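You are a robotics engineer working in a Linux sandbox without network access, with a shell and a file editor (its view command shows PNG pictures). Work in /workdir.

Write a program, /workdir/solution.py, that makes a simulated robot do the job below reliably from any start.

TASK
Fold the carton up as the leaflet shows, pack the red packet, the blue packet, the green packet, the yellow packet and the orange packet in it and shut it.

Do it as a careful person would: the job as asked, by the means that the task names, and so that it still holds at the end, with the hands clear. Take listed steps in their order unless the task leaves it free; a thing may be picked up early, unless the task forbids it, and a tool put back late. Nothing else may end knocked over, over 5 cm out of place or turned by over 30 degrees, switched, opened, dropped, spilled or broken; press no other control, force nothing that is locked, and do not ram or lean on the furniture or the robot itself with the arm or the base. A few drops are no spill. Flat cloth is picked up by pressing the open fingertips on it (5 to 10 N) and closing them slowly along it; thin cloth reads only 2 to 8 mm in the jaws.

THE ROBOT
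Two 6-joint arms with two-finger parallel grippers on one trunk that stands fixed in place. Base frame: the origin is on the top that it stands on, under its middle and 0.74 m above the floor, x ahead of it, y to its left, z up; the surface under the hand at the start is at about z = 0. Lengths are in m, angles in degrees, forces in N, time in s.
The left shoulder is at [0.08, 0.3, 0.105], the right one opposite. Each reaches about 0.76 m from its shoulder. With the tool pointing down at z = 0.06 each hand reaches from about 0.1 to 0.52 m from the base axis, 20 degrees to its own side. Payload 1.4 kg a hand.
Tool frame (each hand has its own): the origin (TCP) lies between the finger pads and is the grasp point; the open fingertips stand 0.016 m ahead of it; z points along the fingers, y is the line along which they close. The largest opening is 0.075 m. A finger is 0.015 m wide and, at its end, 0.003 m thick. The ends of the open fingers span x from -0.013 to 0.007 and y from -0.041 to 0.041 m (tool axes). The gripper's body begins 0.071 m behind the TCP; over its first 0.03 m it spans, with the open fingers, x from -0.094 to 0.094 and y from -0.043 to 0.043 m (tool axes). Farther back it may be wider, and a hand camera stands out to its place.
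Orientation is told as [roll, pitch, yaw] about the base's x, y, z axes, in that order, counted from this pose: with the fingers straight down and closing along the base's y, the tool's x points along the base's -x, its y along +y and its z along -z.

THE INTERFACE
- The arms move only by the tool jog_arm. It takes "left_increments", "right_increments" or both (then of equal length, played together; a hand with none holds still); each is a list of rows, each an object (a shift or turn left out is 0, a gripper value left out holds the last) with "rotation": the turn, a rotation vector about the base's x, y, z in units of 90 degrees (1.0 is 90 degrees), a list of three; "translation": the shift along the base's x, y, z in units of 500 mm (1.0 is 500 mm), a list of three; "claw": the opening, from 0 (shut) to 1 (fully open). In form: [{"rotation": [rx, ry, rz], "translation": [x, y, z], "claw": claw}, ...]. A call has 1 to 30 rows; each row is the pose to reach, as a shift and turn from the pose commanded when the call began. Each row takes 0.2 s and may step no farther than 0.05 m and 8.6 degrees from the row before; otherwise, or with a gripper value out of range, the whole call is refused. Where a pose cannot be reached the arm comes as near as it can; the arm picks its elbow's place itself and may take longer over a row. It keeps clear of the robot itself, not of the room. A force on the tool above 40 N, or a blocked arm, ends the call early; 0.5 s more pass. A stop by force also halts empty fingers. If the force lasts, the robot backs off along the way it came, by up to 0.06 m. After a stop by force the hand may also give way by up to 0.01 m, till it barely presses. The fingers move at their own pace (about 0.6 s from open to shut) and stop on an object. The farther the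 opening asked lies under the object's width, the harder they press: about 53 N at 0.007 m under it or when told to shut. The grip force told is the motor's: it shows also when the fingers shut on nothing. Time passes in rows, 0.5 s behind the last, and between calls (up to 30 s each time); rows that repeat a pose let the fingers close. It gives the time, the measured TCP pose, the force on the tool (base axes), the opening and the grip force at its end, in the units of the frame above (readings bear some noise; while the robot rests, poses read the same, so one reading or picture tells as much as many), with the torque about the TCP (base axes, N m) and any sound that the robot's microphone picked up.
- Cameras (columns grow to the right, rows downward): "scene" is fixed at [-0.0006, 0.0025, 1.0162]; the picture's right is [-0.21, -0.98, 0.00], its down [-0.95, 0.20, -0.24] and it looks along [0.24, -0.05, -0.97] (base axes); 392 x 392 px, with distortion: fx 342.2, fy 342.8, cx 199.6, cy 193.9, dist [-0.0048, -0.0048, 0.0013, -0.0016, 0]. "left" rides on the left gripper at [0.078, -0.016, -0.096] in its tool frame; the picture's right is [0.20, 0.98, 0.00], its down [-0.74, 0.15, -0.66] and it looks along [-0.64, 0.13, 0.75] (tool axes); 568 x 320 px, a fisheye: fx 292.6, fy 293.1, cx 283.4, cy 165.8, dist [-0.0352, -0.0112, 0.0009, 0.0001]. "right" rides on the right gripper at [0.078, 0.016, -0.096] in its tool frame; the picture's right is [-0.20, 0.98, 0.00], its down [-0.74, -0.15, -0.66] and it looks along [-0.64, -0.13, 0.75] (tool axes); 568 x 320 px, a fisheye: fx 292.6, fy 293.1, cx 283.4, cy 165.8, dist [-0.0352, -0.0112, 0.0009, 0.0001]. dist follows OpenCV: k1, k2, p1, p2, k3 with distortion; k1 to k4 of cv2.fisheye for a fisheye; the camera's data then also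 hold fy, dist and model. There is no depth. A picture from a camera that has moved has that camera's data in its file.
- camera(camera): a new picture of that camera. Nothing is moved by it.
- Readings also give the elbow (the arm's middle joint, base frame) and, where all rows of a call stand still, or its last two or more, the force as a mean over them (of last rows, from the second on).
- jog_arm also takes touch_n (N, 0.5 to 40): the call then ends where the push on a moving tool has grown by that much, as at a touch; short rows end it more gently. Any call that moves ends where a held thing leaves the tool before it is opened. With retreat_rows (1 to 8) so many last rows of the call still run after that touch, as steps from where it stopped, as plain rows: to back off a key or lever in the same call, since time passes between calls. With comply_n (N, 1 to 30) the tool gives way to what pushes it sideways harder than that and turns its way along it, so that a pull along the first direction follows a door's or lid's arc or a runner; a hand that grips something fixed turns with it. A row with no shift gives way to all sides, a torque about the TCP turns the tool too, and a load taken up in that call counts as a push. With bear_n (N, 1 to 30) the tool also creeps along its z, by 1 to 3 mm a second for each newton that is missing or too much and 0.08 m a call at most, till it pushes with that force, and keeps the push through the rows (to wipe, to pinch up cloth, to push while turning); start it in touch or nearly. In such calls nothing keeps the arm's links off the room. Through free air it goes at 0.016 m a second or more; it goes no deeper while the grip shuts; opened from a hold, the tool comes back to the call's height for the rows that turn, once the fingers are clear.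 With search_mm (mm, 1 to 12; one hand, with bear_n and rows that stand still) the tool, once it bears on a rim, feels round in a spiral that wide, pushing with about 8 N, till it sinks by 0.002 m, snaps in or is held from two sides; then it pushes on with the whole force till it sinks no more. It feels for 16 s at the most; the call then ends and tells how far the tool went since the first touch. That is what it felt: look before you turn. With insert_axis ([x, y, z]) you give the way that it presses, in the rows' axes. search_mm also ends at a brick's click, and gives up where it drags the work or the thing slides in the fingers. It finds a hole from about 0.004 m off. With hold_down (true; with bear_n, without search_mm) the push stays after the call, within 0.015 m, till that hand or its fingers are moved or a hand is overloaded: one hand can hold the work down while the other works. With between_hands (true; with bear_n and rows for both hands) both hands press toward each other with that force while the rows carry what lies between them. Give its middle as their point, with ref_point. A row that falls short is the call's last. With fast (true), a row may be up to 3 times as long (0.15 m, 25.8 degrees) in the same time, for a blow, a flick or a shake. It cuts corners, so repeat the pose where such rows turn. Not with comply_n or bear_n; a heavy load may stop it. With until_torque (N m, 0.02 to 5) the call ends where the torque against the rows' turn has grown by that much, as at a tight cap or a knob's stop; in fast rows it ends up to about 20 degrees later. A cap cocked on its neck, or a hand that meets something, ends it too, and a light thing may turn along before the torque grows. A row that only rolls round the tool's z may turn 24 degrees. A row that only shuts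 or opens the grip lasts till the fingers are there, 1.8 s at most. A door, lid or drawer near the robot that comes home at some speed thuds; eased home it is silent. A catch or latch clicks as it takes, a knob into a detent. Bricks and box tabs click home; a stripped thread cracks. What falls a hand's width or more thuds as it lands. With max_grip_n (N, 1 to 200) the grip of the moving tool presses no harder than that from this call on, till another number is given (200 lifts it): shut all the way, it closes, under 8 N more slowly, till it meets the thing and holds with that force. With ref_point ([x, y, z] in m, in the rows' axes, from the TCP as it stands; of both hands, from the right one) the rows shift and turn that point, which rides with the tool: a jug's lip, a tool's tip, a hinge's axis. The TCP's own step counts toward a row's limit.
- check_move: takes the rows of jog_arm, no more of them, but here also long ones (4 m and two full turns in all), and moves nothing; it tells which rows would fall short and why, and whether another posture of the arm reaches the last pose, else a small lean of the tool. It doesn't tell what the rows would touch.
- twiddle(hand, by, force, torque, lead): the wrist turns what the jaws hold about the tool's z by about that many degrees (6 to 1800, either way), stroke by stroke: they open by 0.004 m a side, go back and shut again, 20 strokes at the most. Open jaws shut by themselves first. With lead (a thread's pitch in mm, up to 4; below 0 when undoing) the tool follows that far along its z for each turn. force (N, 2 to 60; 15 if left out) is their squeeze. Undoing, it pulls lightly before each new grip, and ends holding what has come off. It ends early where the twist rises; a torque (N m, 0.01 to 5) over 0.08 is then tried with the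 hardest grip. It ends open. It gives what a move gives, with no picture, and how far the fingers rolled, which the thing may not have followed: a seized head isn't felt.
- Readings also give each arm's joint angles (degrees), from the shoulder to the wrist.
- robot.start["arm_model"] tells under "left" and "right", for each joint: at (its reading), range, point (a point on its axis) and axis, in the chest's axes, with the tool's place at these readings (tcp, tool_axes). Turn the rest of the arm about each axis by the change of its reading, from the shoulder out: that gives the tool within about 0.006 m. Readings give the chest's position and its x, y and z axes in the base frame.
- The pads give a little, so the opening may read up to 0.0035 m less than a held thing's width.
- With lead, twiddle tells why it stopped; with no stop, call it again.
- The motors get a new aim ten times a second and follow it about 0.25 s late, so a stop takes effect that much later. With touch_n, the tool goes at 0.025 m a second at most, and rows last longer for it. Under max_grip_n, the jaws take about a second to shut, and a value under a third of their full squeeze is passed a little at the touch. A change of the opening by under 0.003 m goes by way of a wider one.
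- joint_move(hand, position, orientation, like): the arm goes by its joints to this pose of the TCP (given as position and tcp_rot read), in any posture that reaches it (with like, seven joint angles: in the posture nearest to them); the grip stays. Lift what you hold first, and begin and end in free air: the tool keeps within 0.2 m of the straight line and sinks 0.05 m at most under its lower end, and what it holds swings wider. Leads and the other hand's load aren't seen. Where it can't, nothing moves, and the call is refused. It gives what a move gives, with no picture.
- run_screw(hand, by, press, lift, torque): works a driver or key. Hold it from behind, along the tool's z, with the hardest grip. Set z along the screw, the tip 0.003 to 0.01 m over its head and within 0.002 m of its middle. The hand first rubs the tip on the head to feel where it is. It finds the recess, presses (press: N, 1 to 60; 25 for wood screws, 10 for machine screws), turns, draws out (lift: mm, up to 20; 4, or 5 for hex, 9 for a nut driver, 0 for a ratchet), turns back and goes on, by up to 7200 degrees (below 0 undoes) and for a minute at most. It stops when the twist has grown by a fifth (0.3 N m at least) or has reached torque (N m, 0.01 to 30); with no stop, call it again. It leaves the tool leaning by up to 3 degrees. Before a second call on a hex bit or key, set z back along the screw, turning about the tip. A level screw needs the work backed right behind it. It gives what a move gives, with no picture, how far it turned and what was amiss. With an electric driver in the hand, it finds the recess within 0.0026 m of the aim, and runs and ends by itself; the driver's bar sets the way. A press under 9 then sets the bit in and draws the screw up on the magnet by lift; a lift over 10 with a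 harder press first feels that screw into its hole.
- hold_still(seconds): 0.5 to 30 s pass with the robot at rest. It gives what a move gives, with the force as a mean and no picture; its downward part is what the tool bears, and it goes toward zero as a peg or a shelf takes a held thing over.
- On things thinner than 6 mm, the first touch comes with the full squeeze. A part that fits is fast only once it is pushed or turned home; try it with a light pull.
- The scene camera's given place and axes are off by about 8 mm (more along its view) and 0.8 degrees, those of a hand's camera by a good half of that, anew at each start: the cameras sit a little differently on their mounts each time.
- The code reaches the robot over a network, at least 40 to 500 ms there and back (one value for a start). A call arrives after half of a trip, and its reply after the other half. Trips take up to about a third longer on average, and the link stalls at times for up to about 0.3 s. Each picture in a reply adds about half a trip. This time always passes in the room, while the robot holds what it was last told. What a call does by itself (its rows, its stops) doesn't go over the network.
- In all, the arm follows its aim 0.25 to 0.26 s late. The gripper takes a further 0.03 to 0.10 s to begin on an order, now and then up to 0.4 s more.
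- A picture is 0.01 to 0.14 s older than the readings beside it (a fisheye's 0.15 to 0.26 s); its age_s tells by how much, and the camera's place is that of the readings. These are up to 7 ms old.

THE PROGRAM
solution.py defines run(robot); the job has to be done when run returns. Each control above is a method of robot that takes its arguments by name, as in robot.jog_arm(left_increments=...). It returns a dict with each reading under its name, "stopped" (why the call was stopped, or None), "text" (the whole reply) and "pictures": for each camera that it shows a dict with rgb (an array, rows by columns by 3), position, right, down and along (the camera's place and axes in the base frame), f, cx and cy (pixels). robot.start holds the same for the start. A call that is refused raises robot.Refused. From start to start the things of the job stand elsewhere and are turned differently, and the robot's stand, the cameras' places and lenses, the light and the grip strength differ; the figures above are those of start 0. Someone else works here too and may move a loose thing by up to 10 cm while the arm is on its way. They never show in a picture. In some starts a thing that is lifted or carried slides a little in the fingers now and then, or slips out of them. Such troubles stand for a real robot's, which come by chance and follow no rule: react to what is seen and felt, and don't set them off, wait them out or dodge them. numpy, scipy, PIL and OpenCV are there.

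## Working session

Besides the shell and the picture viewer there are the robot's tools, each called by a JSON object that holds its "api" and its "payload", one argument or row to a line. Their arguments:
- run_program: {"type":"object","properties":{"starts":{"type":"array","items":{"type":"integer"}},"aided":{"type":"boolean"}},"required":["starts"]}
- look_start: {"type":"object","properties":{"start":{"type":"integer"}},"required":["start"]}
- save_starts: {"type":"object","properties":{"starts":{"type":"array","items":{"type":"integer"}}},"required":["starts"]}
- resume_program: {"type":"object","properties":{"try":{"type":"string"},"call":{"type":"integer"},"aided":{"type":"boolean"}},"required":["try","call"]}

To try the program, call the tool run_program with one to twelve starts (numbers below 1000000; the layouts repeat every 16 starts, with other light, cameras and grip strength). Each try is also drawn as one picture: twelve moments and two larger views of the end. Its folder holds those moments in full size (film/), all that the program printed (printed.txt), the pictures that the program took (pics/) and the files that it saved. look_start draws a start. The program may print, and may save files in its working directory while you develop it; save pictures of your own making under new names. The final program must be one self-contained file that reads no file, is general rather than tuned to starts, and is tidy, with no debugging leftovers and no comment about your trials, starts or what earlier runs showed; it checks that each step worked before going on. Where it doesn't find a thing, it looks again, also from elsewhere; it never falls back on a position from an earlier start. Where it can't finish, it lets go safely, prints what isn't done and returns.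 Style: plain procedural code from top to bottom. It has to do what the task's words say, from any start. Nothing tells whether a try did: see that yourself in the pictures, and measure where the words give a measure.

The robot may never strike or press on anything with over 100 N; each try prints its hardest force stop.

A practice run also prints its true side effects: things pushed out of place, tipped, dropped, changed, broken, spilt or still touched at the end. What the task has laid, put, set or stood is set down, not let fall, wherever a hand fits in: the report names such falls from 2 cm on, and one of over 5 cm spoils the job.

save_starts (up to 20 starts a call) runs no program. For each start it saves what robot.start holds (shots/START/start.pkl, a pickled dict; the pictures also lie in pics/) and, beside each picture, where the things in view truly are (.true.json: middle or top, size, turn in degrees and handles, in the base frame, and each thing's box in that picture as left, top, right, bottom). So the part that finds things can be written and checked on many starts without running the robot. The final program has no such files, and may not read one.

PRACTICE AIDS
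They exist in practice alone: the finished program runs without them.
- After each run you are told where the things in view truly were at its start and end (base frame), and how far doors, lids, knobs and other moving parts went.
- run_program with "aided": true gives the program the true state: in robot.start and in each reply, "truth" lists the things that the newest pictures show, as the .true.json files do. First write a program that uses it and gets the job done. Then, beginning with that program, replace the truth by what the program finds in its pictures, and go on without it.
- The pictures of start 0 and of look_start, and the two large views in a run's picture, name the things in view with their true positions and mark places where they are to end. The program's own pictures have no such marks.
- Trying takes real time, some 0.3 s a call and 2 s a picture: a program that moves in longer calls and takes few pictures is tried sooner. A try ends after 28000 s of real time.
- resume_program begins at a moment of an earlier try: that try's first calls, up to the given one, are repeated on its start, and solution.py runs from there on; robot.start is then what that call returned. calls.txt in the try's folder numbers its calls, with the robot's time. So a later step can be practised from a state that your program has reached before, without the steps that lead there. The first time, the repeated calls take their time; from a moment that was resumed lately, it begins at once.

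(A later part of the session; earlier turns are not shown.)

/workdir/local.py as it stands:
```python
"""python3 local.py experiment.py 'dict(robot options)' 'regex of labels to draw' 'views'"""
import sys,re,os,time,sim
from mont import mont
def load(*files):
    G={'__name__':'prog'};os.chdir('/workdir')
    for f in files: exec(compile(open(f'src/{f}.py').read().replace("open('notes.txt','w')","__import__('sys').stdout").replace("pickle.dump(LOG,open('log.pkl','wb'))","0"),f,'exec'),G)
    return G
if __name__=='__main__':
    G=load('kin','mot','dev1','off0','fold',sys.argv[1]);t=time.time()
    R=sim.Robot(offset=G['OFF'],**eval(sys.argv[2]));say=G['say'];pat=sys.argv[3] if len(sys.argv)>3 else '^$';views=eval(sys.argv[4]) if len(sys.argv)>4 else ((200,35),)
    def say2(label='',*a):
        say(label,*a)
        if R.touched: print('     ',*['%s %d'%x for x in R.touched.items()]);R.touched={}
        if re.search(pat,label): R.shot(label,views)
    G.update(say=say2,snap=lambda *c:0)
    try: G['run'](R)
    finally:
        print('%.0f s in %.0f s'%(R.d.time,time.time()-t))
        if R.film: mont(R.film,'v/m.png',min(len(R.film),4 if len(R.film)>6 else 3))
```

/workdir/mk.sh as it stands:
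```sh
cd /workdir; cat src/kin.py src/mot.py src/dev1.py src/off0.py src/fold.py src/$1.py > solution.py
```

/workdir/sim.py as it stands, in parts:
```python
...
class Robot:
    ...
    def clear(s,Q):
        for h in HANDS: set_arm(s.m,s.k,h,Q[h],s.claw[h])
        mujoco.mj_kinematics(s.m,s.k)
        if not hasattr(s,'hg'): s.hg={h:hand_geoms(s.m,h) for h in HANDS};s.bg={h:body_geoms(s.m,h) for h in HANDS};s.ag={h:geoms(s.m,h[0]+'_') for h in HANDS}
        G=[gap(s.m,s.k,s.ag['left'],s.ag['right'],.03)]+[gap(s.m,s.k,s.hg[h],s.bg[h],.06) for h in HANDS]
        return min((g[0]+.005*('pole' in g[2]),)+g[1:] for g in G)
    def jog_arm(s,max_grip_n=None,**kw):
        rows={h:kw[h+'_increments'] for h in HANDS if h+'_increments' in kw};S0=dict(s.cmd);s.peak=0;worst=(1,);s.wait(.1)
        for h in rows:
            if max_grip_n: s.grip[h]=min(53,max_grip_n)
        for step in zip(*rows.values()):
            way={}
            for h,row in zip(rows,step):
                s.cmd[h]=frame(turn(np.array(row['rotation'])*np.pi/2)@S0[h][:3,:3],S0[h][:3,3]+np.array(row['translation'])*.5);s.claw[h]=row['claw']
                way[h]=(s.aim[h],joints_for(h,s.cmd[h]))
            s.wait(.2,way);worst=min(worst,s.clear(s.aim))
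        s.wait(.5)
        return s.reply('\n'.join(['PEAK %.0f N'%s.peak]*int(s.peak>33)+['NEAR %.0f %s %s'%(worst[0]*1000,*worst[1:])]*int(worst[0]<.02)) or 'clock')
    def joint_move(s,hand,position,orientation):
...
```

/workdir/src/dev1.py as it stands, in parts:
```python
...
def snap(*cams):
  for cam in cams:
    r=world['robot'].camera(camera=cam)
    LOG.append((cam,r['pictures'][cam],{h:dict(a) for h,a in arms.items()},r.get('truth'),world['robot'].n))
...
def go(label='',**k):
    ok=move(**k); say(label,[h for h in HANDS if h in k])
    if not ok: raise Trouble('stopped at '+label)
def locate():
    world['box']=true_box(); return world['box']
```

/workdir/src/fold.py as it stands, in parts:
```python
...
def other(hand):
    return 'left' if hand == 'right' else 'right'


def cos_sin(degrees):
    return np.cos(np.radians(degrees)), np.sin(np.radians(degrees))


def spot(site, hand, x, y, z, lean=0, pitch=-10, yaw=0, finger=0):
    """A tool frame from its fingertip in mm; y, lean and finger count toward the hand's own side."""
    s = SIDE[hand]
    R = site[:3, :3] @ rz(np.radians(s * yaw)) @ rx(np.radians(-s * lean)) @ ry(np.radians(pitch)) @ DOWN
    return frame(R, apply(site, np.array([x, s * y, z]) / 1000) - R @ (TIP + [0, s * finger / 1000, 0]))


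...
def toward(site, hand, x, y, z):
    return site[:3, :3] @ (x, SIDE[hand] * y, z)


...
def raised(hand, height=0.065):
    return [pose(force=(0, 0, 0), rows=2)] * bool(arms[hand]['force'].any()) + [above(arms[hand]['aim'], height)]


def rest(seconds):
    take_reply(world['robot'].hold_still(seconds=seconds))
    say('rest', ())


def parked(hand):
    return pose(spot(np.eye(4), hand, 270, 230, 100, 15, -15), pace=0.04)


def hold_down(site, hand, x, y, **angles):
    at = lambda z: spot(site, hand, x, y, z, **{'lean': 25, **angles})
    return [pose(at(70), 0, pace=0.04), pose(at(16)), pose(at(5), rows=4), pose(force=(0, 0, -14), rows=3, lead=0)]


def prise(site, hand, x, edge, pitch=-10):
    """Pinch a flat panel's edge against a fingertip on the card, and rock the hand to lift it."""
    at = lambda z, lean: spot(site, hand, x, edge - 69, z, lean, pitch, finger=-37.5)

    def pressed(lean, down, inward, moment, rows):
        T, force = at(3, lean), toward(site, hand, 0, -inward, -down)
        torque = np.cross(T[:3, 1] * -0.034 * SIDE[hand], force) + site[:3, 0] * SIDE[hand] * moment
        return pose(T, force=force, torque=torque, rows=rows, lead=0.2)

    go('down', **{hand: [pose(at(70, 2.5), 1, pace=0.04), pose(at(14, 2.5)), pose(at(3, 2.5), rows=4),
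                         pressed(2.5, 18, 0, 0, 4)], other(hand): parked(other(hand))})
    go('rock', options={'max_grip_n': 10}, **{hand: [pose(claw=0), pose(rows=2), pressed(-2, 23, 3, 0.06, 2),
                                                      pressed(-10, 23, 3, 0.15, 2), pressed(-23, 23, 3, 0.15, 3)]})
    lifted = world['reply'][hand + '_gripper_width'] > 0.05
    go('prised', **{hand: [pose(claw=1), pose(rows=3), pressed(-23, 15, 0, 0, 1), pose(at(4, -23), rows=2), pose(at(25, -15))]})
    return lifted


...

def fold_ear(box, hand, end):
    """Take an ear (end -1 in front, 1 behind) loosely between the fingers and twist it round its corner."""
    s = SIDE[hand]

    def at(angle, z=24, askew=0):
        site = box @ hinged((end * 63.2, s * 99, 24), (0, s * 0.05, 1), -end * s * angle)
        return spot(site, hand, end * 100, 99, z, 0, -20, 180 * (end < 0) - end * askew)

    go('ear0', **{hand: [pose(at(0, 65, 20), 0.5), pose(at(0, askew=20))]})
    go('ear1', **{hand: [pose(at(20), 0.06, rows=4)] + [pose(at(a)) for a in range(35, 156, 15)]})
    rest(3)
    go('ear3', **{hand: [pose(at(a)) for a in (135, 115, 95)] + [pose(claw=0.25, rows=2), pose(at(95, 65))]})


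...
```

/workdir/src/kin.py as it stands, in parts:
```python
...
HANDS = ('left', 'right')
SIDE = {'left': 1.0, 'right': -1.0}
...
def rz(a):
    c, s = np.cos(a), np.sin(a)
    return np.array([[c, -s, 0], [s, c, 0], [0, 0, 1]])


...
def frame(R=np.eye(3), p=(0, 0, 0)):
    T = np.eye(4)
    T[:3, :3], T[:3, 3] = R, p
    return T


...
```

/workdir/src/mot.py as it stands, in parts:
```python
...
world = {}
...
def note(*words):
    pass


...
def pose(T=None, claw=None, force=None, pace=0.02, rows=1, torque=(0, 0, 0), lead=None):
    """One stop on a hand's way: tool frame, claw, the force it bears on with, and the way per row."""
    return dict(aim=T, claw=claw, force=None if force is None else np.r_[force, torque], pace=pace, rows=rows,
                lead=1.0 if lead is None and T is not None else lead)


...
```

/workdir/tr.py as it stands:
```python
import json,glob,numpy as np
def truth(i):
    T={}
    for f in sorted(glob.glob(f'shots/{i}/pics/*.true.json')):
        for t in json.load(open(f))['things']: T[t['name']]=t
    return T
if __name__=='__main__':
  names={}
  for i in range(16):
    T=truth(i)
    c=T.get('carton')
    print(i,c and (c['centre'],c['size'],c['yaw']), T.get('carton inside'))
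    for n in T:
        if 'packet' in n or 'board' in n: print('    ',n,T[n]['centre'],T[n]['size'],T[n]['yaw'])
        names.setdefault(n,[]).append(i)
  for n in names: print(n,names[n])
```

```bash
cd /workdir && python3 - <<'E'
s=open('sim.py').read()
s=s.replace("worst=min(worst,s.clear(s.aim))","worst=min(worst,s.clear(s.aim),s.clear({h:s.d.qpos[s.qa[h]] for h in HANDS}))").replace("int(worst[0]<.02)","int(worst[0]<.025)")
open('sim.py','w').write(s)
s=open('src/fold.py').read()
a=s.index('def prise');b=s.index('def fold_ear')
s=s[:a]+'''def prise(site, hand, x, edge, pitch=-8):
    """Pinch a flat panel's edge against a fingertip on the card, and rock the hand to lift it."""
    at = lambda z, lean: spot(site, hand, x, edge - 69, z, lean, pitch, finger=-37.5)

    def pressed(lean, down, inward, moment, rows):
        T, force = at(3, lean), toward(site, hand, 0, -inward, -down)
        torque = np.cross(T[:3, 1] * -0.034 * SIDE[hand], force) + site[:3, 0] * SIDE[hand] * moment
        return pose(T, force=force, torque=torque, rows=rows, lead=0.2)

    go('down', **{hand: [pose(at(70, 4), 1, pace=0.04), pose(at(16, 4)), pose(at(4, 4), rows=4),
                         pressed(4, 20, 0, -0.1, 4)], other(hand): parked(other(hand))})
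    go('pinch', options={'max_grip_n': 13}, **{hand: [pose(claw=0), pose(rows=2)]})
    go('rock', **{hand: [pressed(0, 24, 3, 0.06, 2), pressed(-8, 24, 3, 0.15, 2)]})
    go('rock', **{hand: [pressed(-21, 24, 3, 0.15, 3)]})
    lifted = world['reply'][hand + '_gripper_width'] > 0.05
    go('prised', options={'max_grip_n': 200},
       **{hand: [pose(claw=1), pose(rows=3), pressed(-21, 15, 0, 0, 1), pose(at(4, -21), rows=2), pose(at(25, -15))]})
    return lifted


def fold_over(site, hand, x, hinge, length, goal, holder, lean=38, pitch=-10):
    """Push a lifted panel over with the outer finger while the other hand holds the card down."""
    at = lambda y, z: spot(site, hand, x, y, z, lean, pitch, finger=37.5)

    def arc(angle):
        c, s = cos_sin(angle)
        back = 9 * np.array(cos_sin(max(angle, 90 - lean)))
        y, z = (hinge + length * c + 1.5 * s, 1.5 + length * s - 1.5 * c) - back
        push = np.interp(angle, (0, 20, 90, goal - 20, goal), (1, 2, 2, 4, 9))
        return pose(at(y, max(z, 2)), force=toward(site, hand, 0, -push * s, push * min(c, 0.5)))

    go('beside', **{hand: [pose(at(hinge + length + 12, 70), 1, pace=0.04), pose(at(hinge + length + 10, 16)),
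                           pose(at(hinge + length + 7, 2), force=(0, 0, -2), rows=4)], other(hand): holder})
    for aa in ((10,), (20, 30), (40, 52, 64), np.linspace(76, goal, 7)):
        go('over', **{hand: [arc(a) for a in aa]})
    rest(3)
    go('off', **{hand: [pose(at(hinge - 0.6 * length, 0.7 * length), rows=3), pose(at(hinge - 0.2 * length, 65), rows=3)]})


'''+s[b:]
s=s.replace("{'lean': 25, **angles}","{'lean': 33, **angles}")
open('src/fold.py','w').write(s)
E
cat > src/e15.py <<'E'
def main():
    go(left=raised('left'),right=raised('right'),options={'max_grip_n':200})
    for hand in HANDS:
        box=locate();fold_over(box,hand,185,91.9,37.2,172,hold_down(box,other(hand),165,42)); go(**{other(hand):raised(other(hand))})
    site=lambda:locate()@frame(rz(-np.pi/2))
    note(prise(site(),'left',-15,272.6)); go(left=raised('left'))
    fold_over(site(),'left',-15,234.6,38,172,hold_down(locate(),'right',150,40,lean=35),22,-42)
    go(right=raised('right')+[parked('right')],left=parked('left'));snap('left','right')
E
python3 local.py e15 "dict(box=(.146,-.028,0),fold=dict(LS=86,RS=86,RF=88,RB=88,LF=88,LB=88,F=89,T=80,I=99,LW=8,RW=17),mu=1.3)" | grep -v '^      .*\(base\|:L\) [0-9]*$'; sh mk.sh e15
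```

```text
3  box=146,-28,1,0,0 F=90 I=99 LB=88 LF=90 LW=8 LS=89 RB=88 RF=90 RW=17 RS=89 T=80 | l 251,326,99 e0,0,0 f0,0,0 w75 | r 252,-265,107 e0,0,0 f0,0,0 w75
4 beside box=146,-28,2,0,0 | l 183,110,25 e-2,4,0 f2,5,13 w75 | r 164,-43,5 e-1,-1,0 f0,0,15 w0
5 over | l 184,110,24 e-1,16,-1 f-12,15,7 w75
6 over box=146,-28,1,0,0 LW=13 | l 185,98,31 e0,9,-4 f0,6,-7 w75
      l_tip:table 9 r_tip:L 16 l_tip:LW 10
7 over box=146,-28,2,0,0 LW=39 | l 186,90,43 e1,14,-6 f1,7,-4 w75
8 over LW=172 | l 185,37,31 e0,2,1 f1,4,19 w75
9 rest LW=174
10 off box=146,-28,1,0,0 LW=106 | l 185,55,88 e0,0,0 f-2,-3,-7 w75
11  | r 165,-42,65 e0,0,0 f1,-2,-7 w0
12 beside | l 165,43,5 e0,1,0 f0,0,15 w0 | r 182,-109,25 e-3,-2,0 f1,-5,12 w75
13 over | r 184,-109,24 e-1,-15,-1 f-2,-15,11 w75
14 over RW=24 | r 182,-93,33 e-3,-3,-2 f0,-3,-7 w75
      r_tip:table 17 l_tip:L 14 r_tip:RW 3
15 over RW=59 | r 182,-79,49 e-3,-3,0 f0,-5,-6 w75
      l_tip:L 15 r_tip:RW 3
16 over box=146,-28,2,0,0 RW=173 | r 182,-36,31 e-3,-1,1 f1,-5,19 w75
      l_tip:L 15 r_tip:RW 11
17 rest box=146,-28,1,0,0 RW=174
      l_tip:L 15 r_tip:RW 11
18 off RW=106 | r 185,-55,88 e0,0,0 f-1,4,-7 w75
      l_tip:L 15 r_tip:RW 11
19  | l 165,42,65 e0,0,0 f1,2,-7 w0
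20 down | l 241,16,3 e0,1,2 f7,-10,24 w75 | r 124,-202,100 e0,0,0 f8,4,5 w75
      l_tip:table 19
   ! 21 jog_arm PEAK 35 N
21 pinch box=149,-28,2,0,0 | l 240,16,2 e2,1,2 f5,-7,23 w64
      l_tip:table 19 l_tip:L 23 l_tip:P 13
22 rock box=149,-27,2,0,0 P=18 | l 240,15,8 e2,1,0 f18,-16,29 w62
23 rock P=39 | l 238,15,14 e2,1,-2 f13,-14,26 w57
   ! 24 jog_arm PEAK 79 N
24 prised box=122,-29,1,0,0 P=12 | l 264,16,34 e0,0,0 f-14,13,-4 w75
True
25  | l 264,16,66 e0,0,1 f-2,0,-7 w75
26 beside box=122,-29,2,-1,0 P=13 | l 245,21,19 e1,2,3 f14,-1,13 w75 | r 150,-39,5 e-1,-1,0 f0,-1,15 w0
27 over | l 236,18,19 e2,-1,3 f19,-4,1 w75
28 over box=122,-30,1,-1,0 P=23 | l 235,18,28 e5,-2,3 f18,-5,0 w75
      r_tip:L 24 l_tip:table 0 l_tip:P 5
29 over P=49 | l 225,19,42 e11,-1,1 f20,-4,1 w75
30 over box=122,-30,2,-1,0 P=76 | l 203,21,13 e32,2,-8 f7,0,10 w75
      l_tip:P 8 r_tip:L 30 l_fin:P 14 l_tip:table 12
31 rest box=121,-31,2,0,0 P=74
   ! 32 jog_arm PEAK 34 N
32 off box=117,-37,2,2,0 B=-1 L=1 P=40 | l 200,18,74 e2,2,-5 f-12,4,-4 w75
      l_tip:table 12 l_fin:P 4 r_tip:L 28 l_tip:P 7
33  box=117,-37,1,2,0 B=0 L=0 | l 162,262,100 e0,0,0 f9,-2,5 w75 | r 146,-198,100 e0,0,0 f1,4,-7 w0
70 s in 14 s
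```

```bash
cd /workdir && ls && wc -l src/*.py && cat src/mot.py src/fold.py
```

```text
dev.py
kin0.py
last.sh
local.py
mk.sh
mont.py
pics
runs
shots
sim.py
solution.py
src
start0
t1.py
t10.py
t11.py
t12.py
t13.py
t14.py
t15.py
t16.py
t2.py
t20.py
t3.py
t4.py
t5.py
t6.py
t7.py
t8.py
t9.py
tr.py
tr2.py
v
   48 src/cam.py
   46 src/dev0.py
   53 src/dev1.py
   22 src/e1.py
    7 src/e10.py
    9 src/e11.py
    5 src/e12.py
    8 src/e13.py
   11 src/e14.py
    8 src/e15.py
   19 src/e2.py
   21 src/e3.py
   26 src/e4.py
   22 src/e5.py
   32 src/e6.py
   26 src/e7.py
   22 src/e8.py
   15 src/e9.py
  173 src/fold.py
  107 src/kin.py
  159 src/mot.py
    1 src/off0.py
  840 total


# ---------------------------------------------------------------- moving the soft arms
STIFFNESS = np.array([80.0, 80, 80, 10, 10, 10])
TIP = np.array([0.0015, 0.0, 0.016])
OPENING = 0.075
arms = {hand: {'lead': 1.0} for hand in HANDS}
world = {}


class Trouble(Exception):
    pass


def note(*words):
    pass


def take_reply(reply):
    world['reply'] = reply
    world['heard'] = world.get('heard', '') + str(reply.get('sound', ''))
    for hand in HANDS:
        arms[hand]['read'] = joints_for(hand, tool_read(reply, hand))
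    return reply


def tool(hand):
    """Where the tool truly is, by the readings and the calibration."""
    return forward(hand, arms[hand]['read'] + arms[hand]['offset'])


def tip(hand):
    return apply(tool(hand), TIP)


def jacobian(hand, q):
    T, points, axes = chain(hand, q)
    return np.hstack([np.cross(axes, apply(T, TIP) - points), axes]).T


def friction(q):
    """How far each joint trails its aim while it moves."""
    return np.radians([0.45, 0.55 + 0.11 * abs(5.4 + 8.1 * np.sin(q[1])), 1.07, 1.12, 1.0, 0.85])


def blend(A, B, share):
    R = turn(share * turn_vector(B[:3, :3] @ A[:3, :3].T)) @ A[:3, :3]
    return frame(R, apply(A, TIP) * (1 - share) + apply(B, TIP) * share - R @ TIP)


def apart(A, B):
    return np.linalg.norm(A[:3, 3] - B[:3, 3]), np.degrees(np.linalg.norm(turn_vector(A[:3, :3] @ B[:3, :3].T)))


def take_over(hand):
    """Make the arm's aim known again by sending it to where it stands."""
    arm = arms[hand]
    T = forward(hand, np.clip(arm['read'], Q_LOW + 0.02, Q_HIGH - 0.02))
    angles = Rotation.from_matrix(T[:3, :3] @ DOWN).as_euler('xyz', degrees=True)
    try:
        take_reply(world['robot'].joint_move(hand=hand, position=T[:3, 3].tolist(), orientation=angles.tolist()))
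    except world['robot'].Refused as e:
        note('refused', e)
    arm['sent'] = joints_for(hand, T)


def send(tracks, tries=3, **options):
    """Play rows of (joint aims, claw) for one or both hands."""
    rows = {hand: [] for hand in tracks}
    last = {hand: arms[hand]['sent'] for hand in tracks}
    for step in zip(*tracks.values()):
        step = {hand: (np.clip(q, Q_LOW + 0.01, Q_HIGH - 0.01), claw) for hand, (q, claw) in zip(tracks, step)}
        gaps = np.array([apart(forward(hand, last[hand]), forward(hand, step[hand][0])) for hand in tracks])
        parts = int((gaps / (0.045, 8.0)).max()) + 1
        for hand, (q, claw) in step.items():
            rows[hand] += [(last[hand] + (q - last[hand]) * (i + 1) / parts, claw) for i in range(parts)]
            last[hand] = q
    for first in range(0, len(next(iter(rows.values()))), 30):
        arguments = {}
        for hand in tracks:
            start = forward(hand, arms[hand]['sent'])
            arguments[hand + '_increments'] = []
            for q, claw in rows[hand][first:first + 30]:
                T = forward(hand, q)
                arguments[hand + '_increments'].append({
                    'translation': ((T - start)[:3, 3] / 0.5).tolist(),
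                    'rotation': (turn_vector(T[:3, :3] @ start[:3, :3].T) / (np.pi / 2)).tolist(),
                    'claw': float(claw)})
                arms[hand]['sent'] = q
        reply = take_reply(world['robot'].jog_arm(**arguments, **options))
        short = re.search(r'out of reach.*?row (\d+)', reply['text']) or re.search(r'row (\d+).*left the tool', reply['text'])
        if reply['stopped'] or short:
            for hand in tracks:
                take_over(hand)
            if short and tries:
                return send({hand: rows[hand][first + int(short[1]):] for hand in tracks}, tries - 1, **options)
            for hand in tracks:
                arms[hand].update(way=np.zeros(6), aim=tool(hand), force=np.zeros(6))
            return False
    return True


def pose(T=None, claw=None, force=None, pace=0.02, rows=1, torque=(0, 0, 0), lead=None):
    """One stop on a hand's way: tool frame, claw, the force it bears on with, and the way per row."""
    return dict(aim=T, claw=claw, force=None if force is None else np.r_[force, torque], pace=pace, rows=rows,
                lead=1.0 if lead is None and T is not None else lead)


def move(tight=None, options=None, **ways):
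    """Lead the hands through their stops; the k-th stops of both hands are reached together."""
    tracks = {hand: [] for hand in ways}
    ways = {hand: way if isinstance(way, list) else [way] for hand, way in ways.items()}
    for k in range(max(map(len, ways.values()))):
        stops, count = {}, 1
        for hand, way in ways.items():
            stop = dict(way[k] if k < len(way) else pose())
            if stop['force'] is None and stop['aim'] is not None:
                stop['force'] = np.zeros(6)
            stops[hand] = stop = {key: arms[hand][key] if value is None else value for key, value in stop.items()}
            far, turned = apart(arms[hand]['aim'], stop['aim'])
            count = max(count, stop['rows'], int(max(far / stop['pace'], turned / 7.0)) + 1)
        for hand, stop in stops.items():
            arm = arms[hand]
            before = joints_for(hand, arm['aim'])
            for share in np.arange(1, count + 1) / count:
                q = joints_for(hand, blend(arm['aim'], stop['aim'], share))
                if (q < Q_LOW - 0.03).any() or (q > Q_HIGH + 0.03).any():
                    raise Trouble('the %s arm does not reach there' % hand + str(np.degrees(q)))
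                force = arm['force'] * (1 - share) + np.asarray(stop['force']) * share
                arm['way'] = np.clip(arm['way'] + (q - before) / np.radians(0.15), -1, 1)
                lead = arm['way'] * friction(q) * (arm['lead'] * (1 - share) + stop['lead'] * share) + np.radians([0, -0.14, -0.15, 0, 0, 0])
                aim = q - arm['offset'] + lead + jacobian(hand, q).T @ force / STIFFNESS
                tracks[hand].append((aim, arm['claw'] + (stop['claw'] - arm['claw']) * share))
                before = q
            arm.update(aim=stop['aim'], claw=stop['claw'], lead=stop['lead'], force=np.asarray(stop['force'], float))
    for track in tracks.values():
        track.append(track[-1])
    done = send(tracks, **(options or {}))
    if done and tight:
        settle(list(ways), tight)
    return done


def settle(hands, tolerance):
    """Take out what friction has left between the free hands and their aims."""
    for _ in range(3):
        tracks = {}
        for hand in hands:
            arm = arms[hand]
            if not arm['force'].any() and np.linalg.norm(tip(hand) - apply(arm['aim'], TIP)) > tolerance:
                q = joints_for(hand, arm['aim']) - arm['offset']
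                miss = np.clip(q - arm['read'], -0.03, 0.03)
                counts = np.abs(miss) * np.linalg.norm(jacobian(hand, q)[:3], axis=0) > 0.4 * tolerance
                onward = np.sign(miss) * (arm['sent'] - arm['read']) > 0.4 * friction(q)
                aim = np.where(onward, arm['sent'] + miss, q + np.sign(miss) * friction(q) * 0.9)
                arm['way'] = np.where(counts, np.sign(miss), arm['way'])
                tracks[hand] = [(np.where(counts, aim, arm['sent']), arm['claw'])]
        if not tracks or not send(tracks):
            return


# ---------------------------------------------------------------- folding
def other(hand):
    return 'left' if hand == 'right' else 'right'


def cos_sin(degrees):
    return np.cos(np.radians(degrees)), np.sin(np.radians(degrees))


def spot(site, hand, x, y, z, lean=0, pitch=-10, yaw=0, finger=0):
    """A tool frame from its fingertip in mm; y, lean and finger count toward the hand's own side."""
    s = SIDE[hand]
    R = site[:3, :3] @ rz(np.radians(s * yaw)) @ rx(np.radians(-s * lean)) @ ry(np.radians(pitch)) @ DOWN
    return frame(R, apply(site, np.array([x, s * y, z]) / 1000) - R @ (TIP + [0, s * finger / 1000, 0]))


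def hinged(point, axis, degrees):
    """The turn about a line through a point given in mm."""
    R, p = turn(np.radians(degrees) * np.array(axis)), np.array(point) / 1000
    return frame(R, p - R @ p)


def toward(site, hand, x, y, z):
    return site[:3, :3] @ (x, SIDE[hand] * y, z)


def above(T, height=0.065, claw=None):
    return pose(frame(p=(0, 0, max(0, height - apply(T, TIP)[2]))) @ T, claw, pace=0.035)


def raised(hand, height=0.065):
    return [pose(force=(0, 0, 0), rows=2)] * bool(arms[hand]['force'].any()) + [above(arms[hand]['aim'], height)]


def rest(seconds):
    take_reply(world['robot'].hold_still(seconds=seconds))
    say('rest', ())


def parked(hand):
    return pose(spot(np.eye(4), hand, 270, 230, 100, 15, -15), pace=0.04)


def hold_down(site, hand, x, y, **angles):
    at = lambda z: spot(site, hand, x, y, z, **{'lean': 33, **angles})
    return [pose(at(70), 0, pace=0.04), pose(at(16)), pose(at(5), rows=4), pose(force=(0, 0, -14), rows=3, lead=0)]


def prise(site, hand, x, edge, pitch=-8):
    """Pinch a flat panel's edge against a fingertip on the card, and rock the hand to lift it."""
    at = lambda z, lean: spot(site, hand, x, edge - 69, z, lean, pitch, finger=-37.5)

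    def pressed(lean, down, inward, moment, rows):
        T, force = at(3, lean), toward(site, hand, 0, -inward, -down)
        torque = np.cross(T[:3, 1] * -0.034 * SIDE[hand], force) + site[:3, 0] * SIDE[hand] * moment
        return pose(T, force=force, torque=torque, rows=rows, lead=0.2)

    go('down', **{hand: [pose(at(70, 4), 1, pace=0.04), pose(at(16, 4)), pose(at(4, 4), rows=4),
                         pressed(4, 20, 0, -0.1, 4)], other(hand): parked(other(hand))})
    go('pinch', options={'max_grip_n': 13}, **{hand: [pose(claw=0), pose(rows=2)]})
    go('rock', **{hand: [pressed(0, 24, 3, 0.06, 2), pressed(-8, 24, 3, 0.15, 2)]})
    go('rock', **{hand: [pressed(-21, 24, 3, 0.15, 3)]})
    lifted = world['reply'][hand + '_gripper_width'] > 0.05
    go('prised', options={'max_grip_n': 200},
       **{hand: [pose(claw=1), pose(rows=3), pressed(-21, 15, 0, 0, 1), pose(at(4, -21), rows=2), pose(at(25, -15))]})
    return lifted


def fold_over(site, hand, x, hinge, length, goal, holder, lean=38, pitch=-10):
    """Push a lifted panel over with the outer finger while the other hand holds the card down."""
    at = lambda y, z: spot(site, hand, x, y, z, lean, pitch, finger=37.5)

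    def arc(angle):
        c, s = cos_sin(angle)
        back = 9 * np.array(cos_sin(max(angle, 90 - lean)))
        y, z = (hinge + length * c + 1.5 * s, 1.5 + length * s - 1.5 * c) - back
        push = np.interp(angle, (0, 20, 90, goal - 20, goal), (1, 2, 2, 4, 9))
        return pose(at(y, max(z, 2)), force=toward(site, hand, 0, -push * s, push * min(c, 0.5)))

    go('beside', **{hand: [pose(at(hinge + length + 12, 70), 1, pace=0.04), pose(at(hinge + length + 10, 16)),
                           pose(at(hinge + length + 7, 2), force=(0, 0, -2), rows=4)], other(hand): holder})
    for aa in ((10,), (20, 30), (40, 52, 64), np.linspace(76, goal, 7)):
        go('over', **{hand: [arc(a) for a in aa]})
    rest(3)
    go('off', **{hand: [pose(at(hinge - 0.6 * length, 0.7 * length), rows=3), pose(at(hinge - 0.2 * length, 65), rows=3)]})


def fold_ear(box, hand, end):
    """Take an ear (end -1 in front, 1 behind) loosely between the fingers and twist it round its corner."""
    s = SIDE[hand]

    def at(angle, z=24, askew=0):
        site = box @ hinged((end * 63.2, s * 99, 24), (0, s * 0.05, 1), -end * s * angle)
        return spot(site, hand, end * 100, 99, z, 0, -20, 180 * (end < 0) - end * askew)

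    go('ear0', **{hand: [pose(at(0, 65, 20), 0.5), pose(at(0, askew=20))]})
    go('ear1', **{hand: [pose(at(20), 0.06, rows=4)] + [pose(at(a)) for a in range(35, 156, 15)]})
    rest(3)
    go('ear3', **{hand: [pose(at(a)) for a in (135, 115, 95)] + [pose(claw=0.25, rows=2), pose(at(95, 65))]})


def placed(x, y, yaw):
    return frame(rz(np.radians(yaw)), (x, y, 0))


def nose_down(box, degrees):
    return box @ hinged((-66.5, 0, 1.5), (0, -1, 0), degrees)


def between(A, B, share):
    R = turn(share * turn_vector(B[:3, :3] @ A[:3, :3].T)) @ A[:3, :3]
    return frame(R, A[:3, 3] * (1 - share) + B[:3, 3] * share)


def swing_box(box, goal, midway=None):
    """Take the left wall and slide the box round on its front crease, the lid clear of the table."""
    at = lambda site, z=22: spot(site, 'left', 0, 98, z, 1, -8)
    slide = lambda A, B: [pose(at(nose_down(between(A, B, k), 13))) for k in np.linspace(0, 1, 5)]
    go('take', left=[pose(at(box, 65), 0.5), pose(at(box)), pose(claw=0, rows=3), pose(rows=2)])
    if midway is not None:
        go('crease', left=slide(box, midway) + [pose(at(nose_down(midway, a)), force=(0, 0, -a / 12)) for a in (25, 40, 55)])
        rest(3)
        go('back', left=[pose(at(nose_down(midway, a))) for a in (40, 25)])
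        box = midway
    go('swing', left=slide(box, goal) + [pose(at(goal), rows=3)])
    go('let go', left=[pose(claw=0.4, rows=3), pose(at(goal, 65))])


def on_inner(wall, bend, along, off=0):
    """y and z of a point on the inner wall, seen from the side, the front to the left."""
    way = lambda degrees: np.array(cos_sin(degrees))
    return (66.5, 1.5) + 45 * way(wall) + 6.8 * way(wall + min(bend, 90)) + along * way(wall + bend) + off * way(wall + bend - 90)


def crease_front(box):
    """Take the inner wall between the fingers and bend it round one fingertip at the front wall's upper crease."""
    site = box @ frame(rz(np.pi / 2))

    def at(wall, lean, gap, out=0, lift=0):
        c, s = cos_sin(lean)
        y, z = on_inner(wall, 0, -12, -2 - lift) + out * np.array((s, c))
        return pose(spot(site, 'left', 48, y, z, lean, -15, finger=-gap / 2), gap / 75)

    entry = lambda along: pose(spot(site, 'left', 48, *on_inner(24, 0, along, -4), 52, -15), 0.45)
    go('fork', right=hold_down(site, 'right', -15, 50, lean=42), left=[above(entry(62)['aim'], claw=0.45), entry(62), entry(10), at(28, 48, 26, lift=4)])
    go('twist', left=[at(30, 30, 24), at(22, 5, 24), at(14, -15, 24), at(8, -28, 22)])
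    rest(3)
    go('off', left=[at(16, -5, 24), at(22, 10, 30), at(22, 10, 30, 62)])


def roll_front(box):
    """Push the front wall up and the inner wall over the ears, then squeeze the two till the tabs click."""
    site = box @ frame(rz(np.pi / 2))
    at = lambda y, z, lean=25, finger=0: spot(site, 'left', 48, y, z, lean, -10, finger=finger)

    def over(wall, bend, along=31, off=3):
        y, z = on_inner(wall, bend, along, off)
        total = wall + bend
        gap = np.interp(total, (125, 170), (0, 1)) * (np.interp(total, (180, 240), (90, 72)) - y)
        return pose(at(y, z, np.interp(total, (80, 130, 210), (40, 30, 3)), -gap / 2), gap / 75,
                    force=(0, 0, -np.interp(total, (110, 150, 190, 250), (0, 2, 5, 3))))

    go('behind', left=[over(20, 50, 66, 0), over(20, 50, 60, 24), over(20, 50, off=20)])
    for aa in (((22,55),(35,62),(50,64)),((64,66),(76,70),(84,80)),((86,95),(87,108),(87,120)),((87,135),(88,150)),((89,165),)):
        go('over', left=[over(*a) for a in aa])
    go('squeeze', left=[pose(at(63, 20, 2), 0.17, (0, 0, -4), rows=2)])
    go('squeeze', left=[pose(claw=0.11, rows=3)])
    go('squeeze', left=[pose(claw=0.04, rows=3)])
    rest(2)
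    go('open', left=[pose(claw=0.5, rows=3)])
    go('up', left=raised('left',.1))
```

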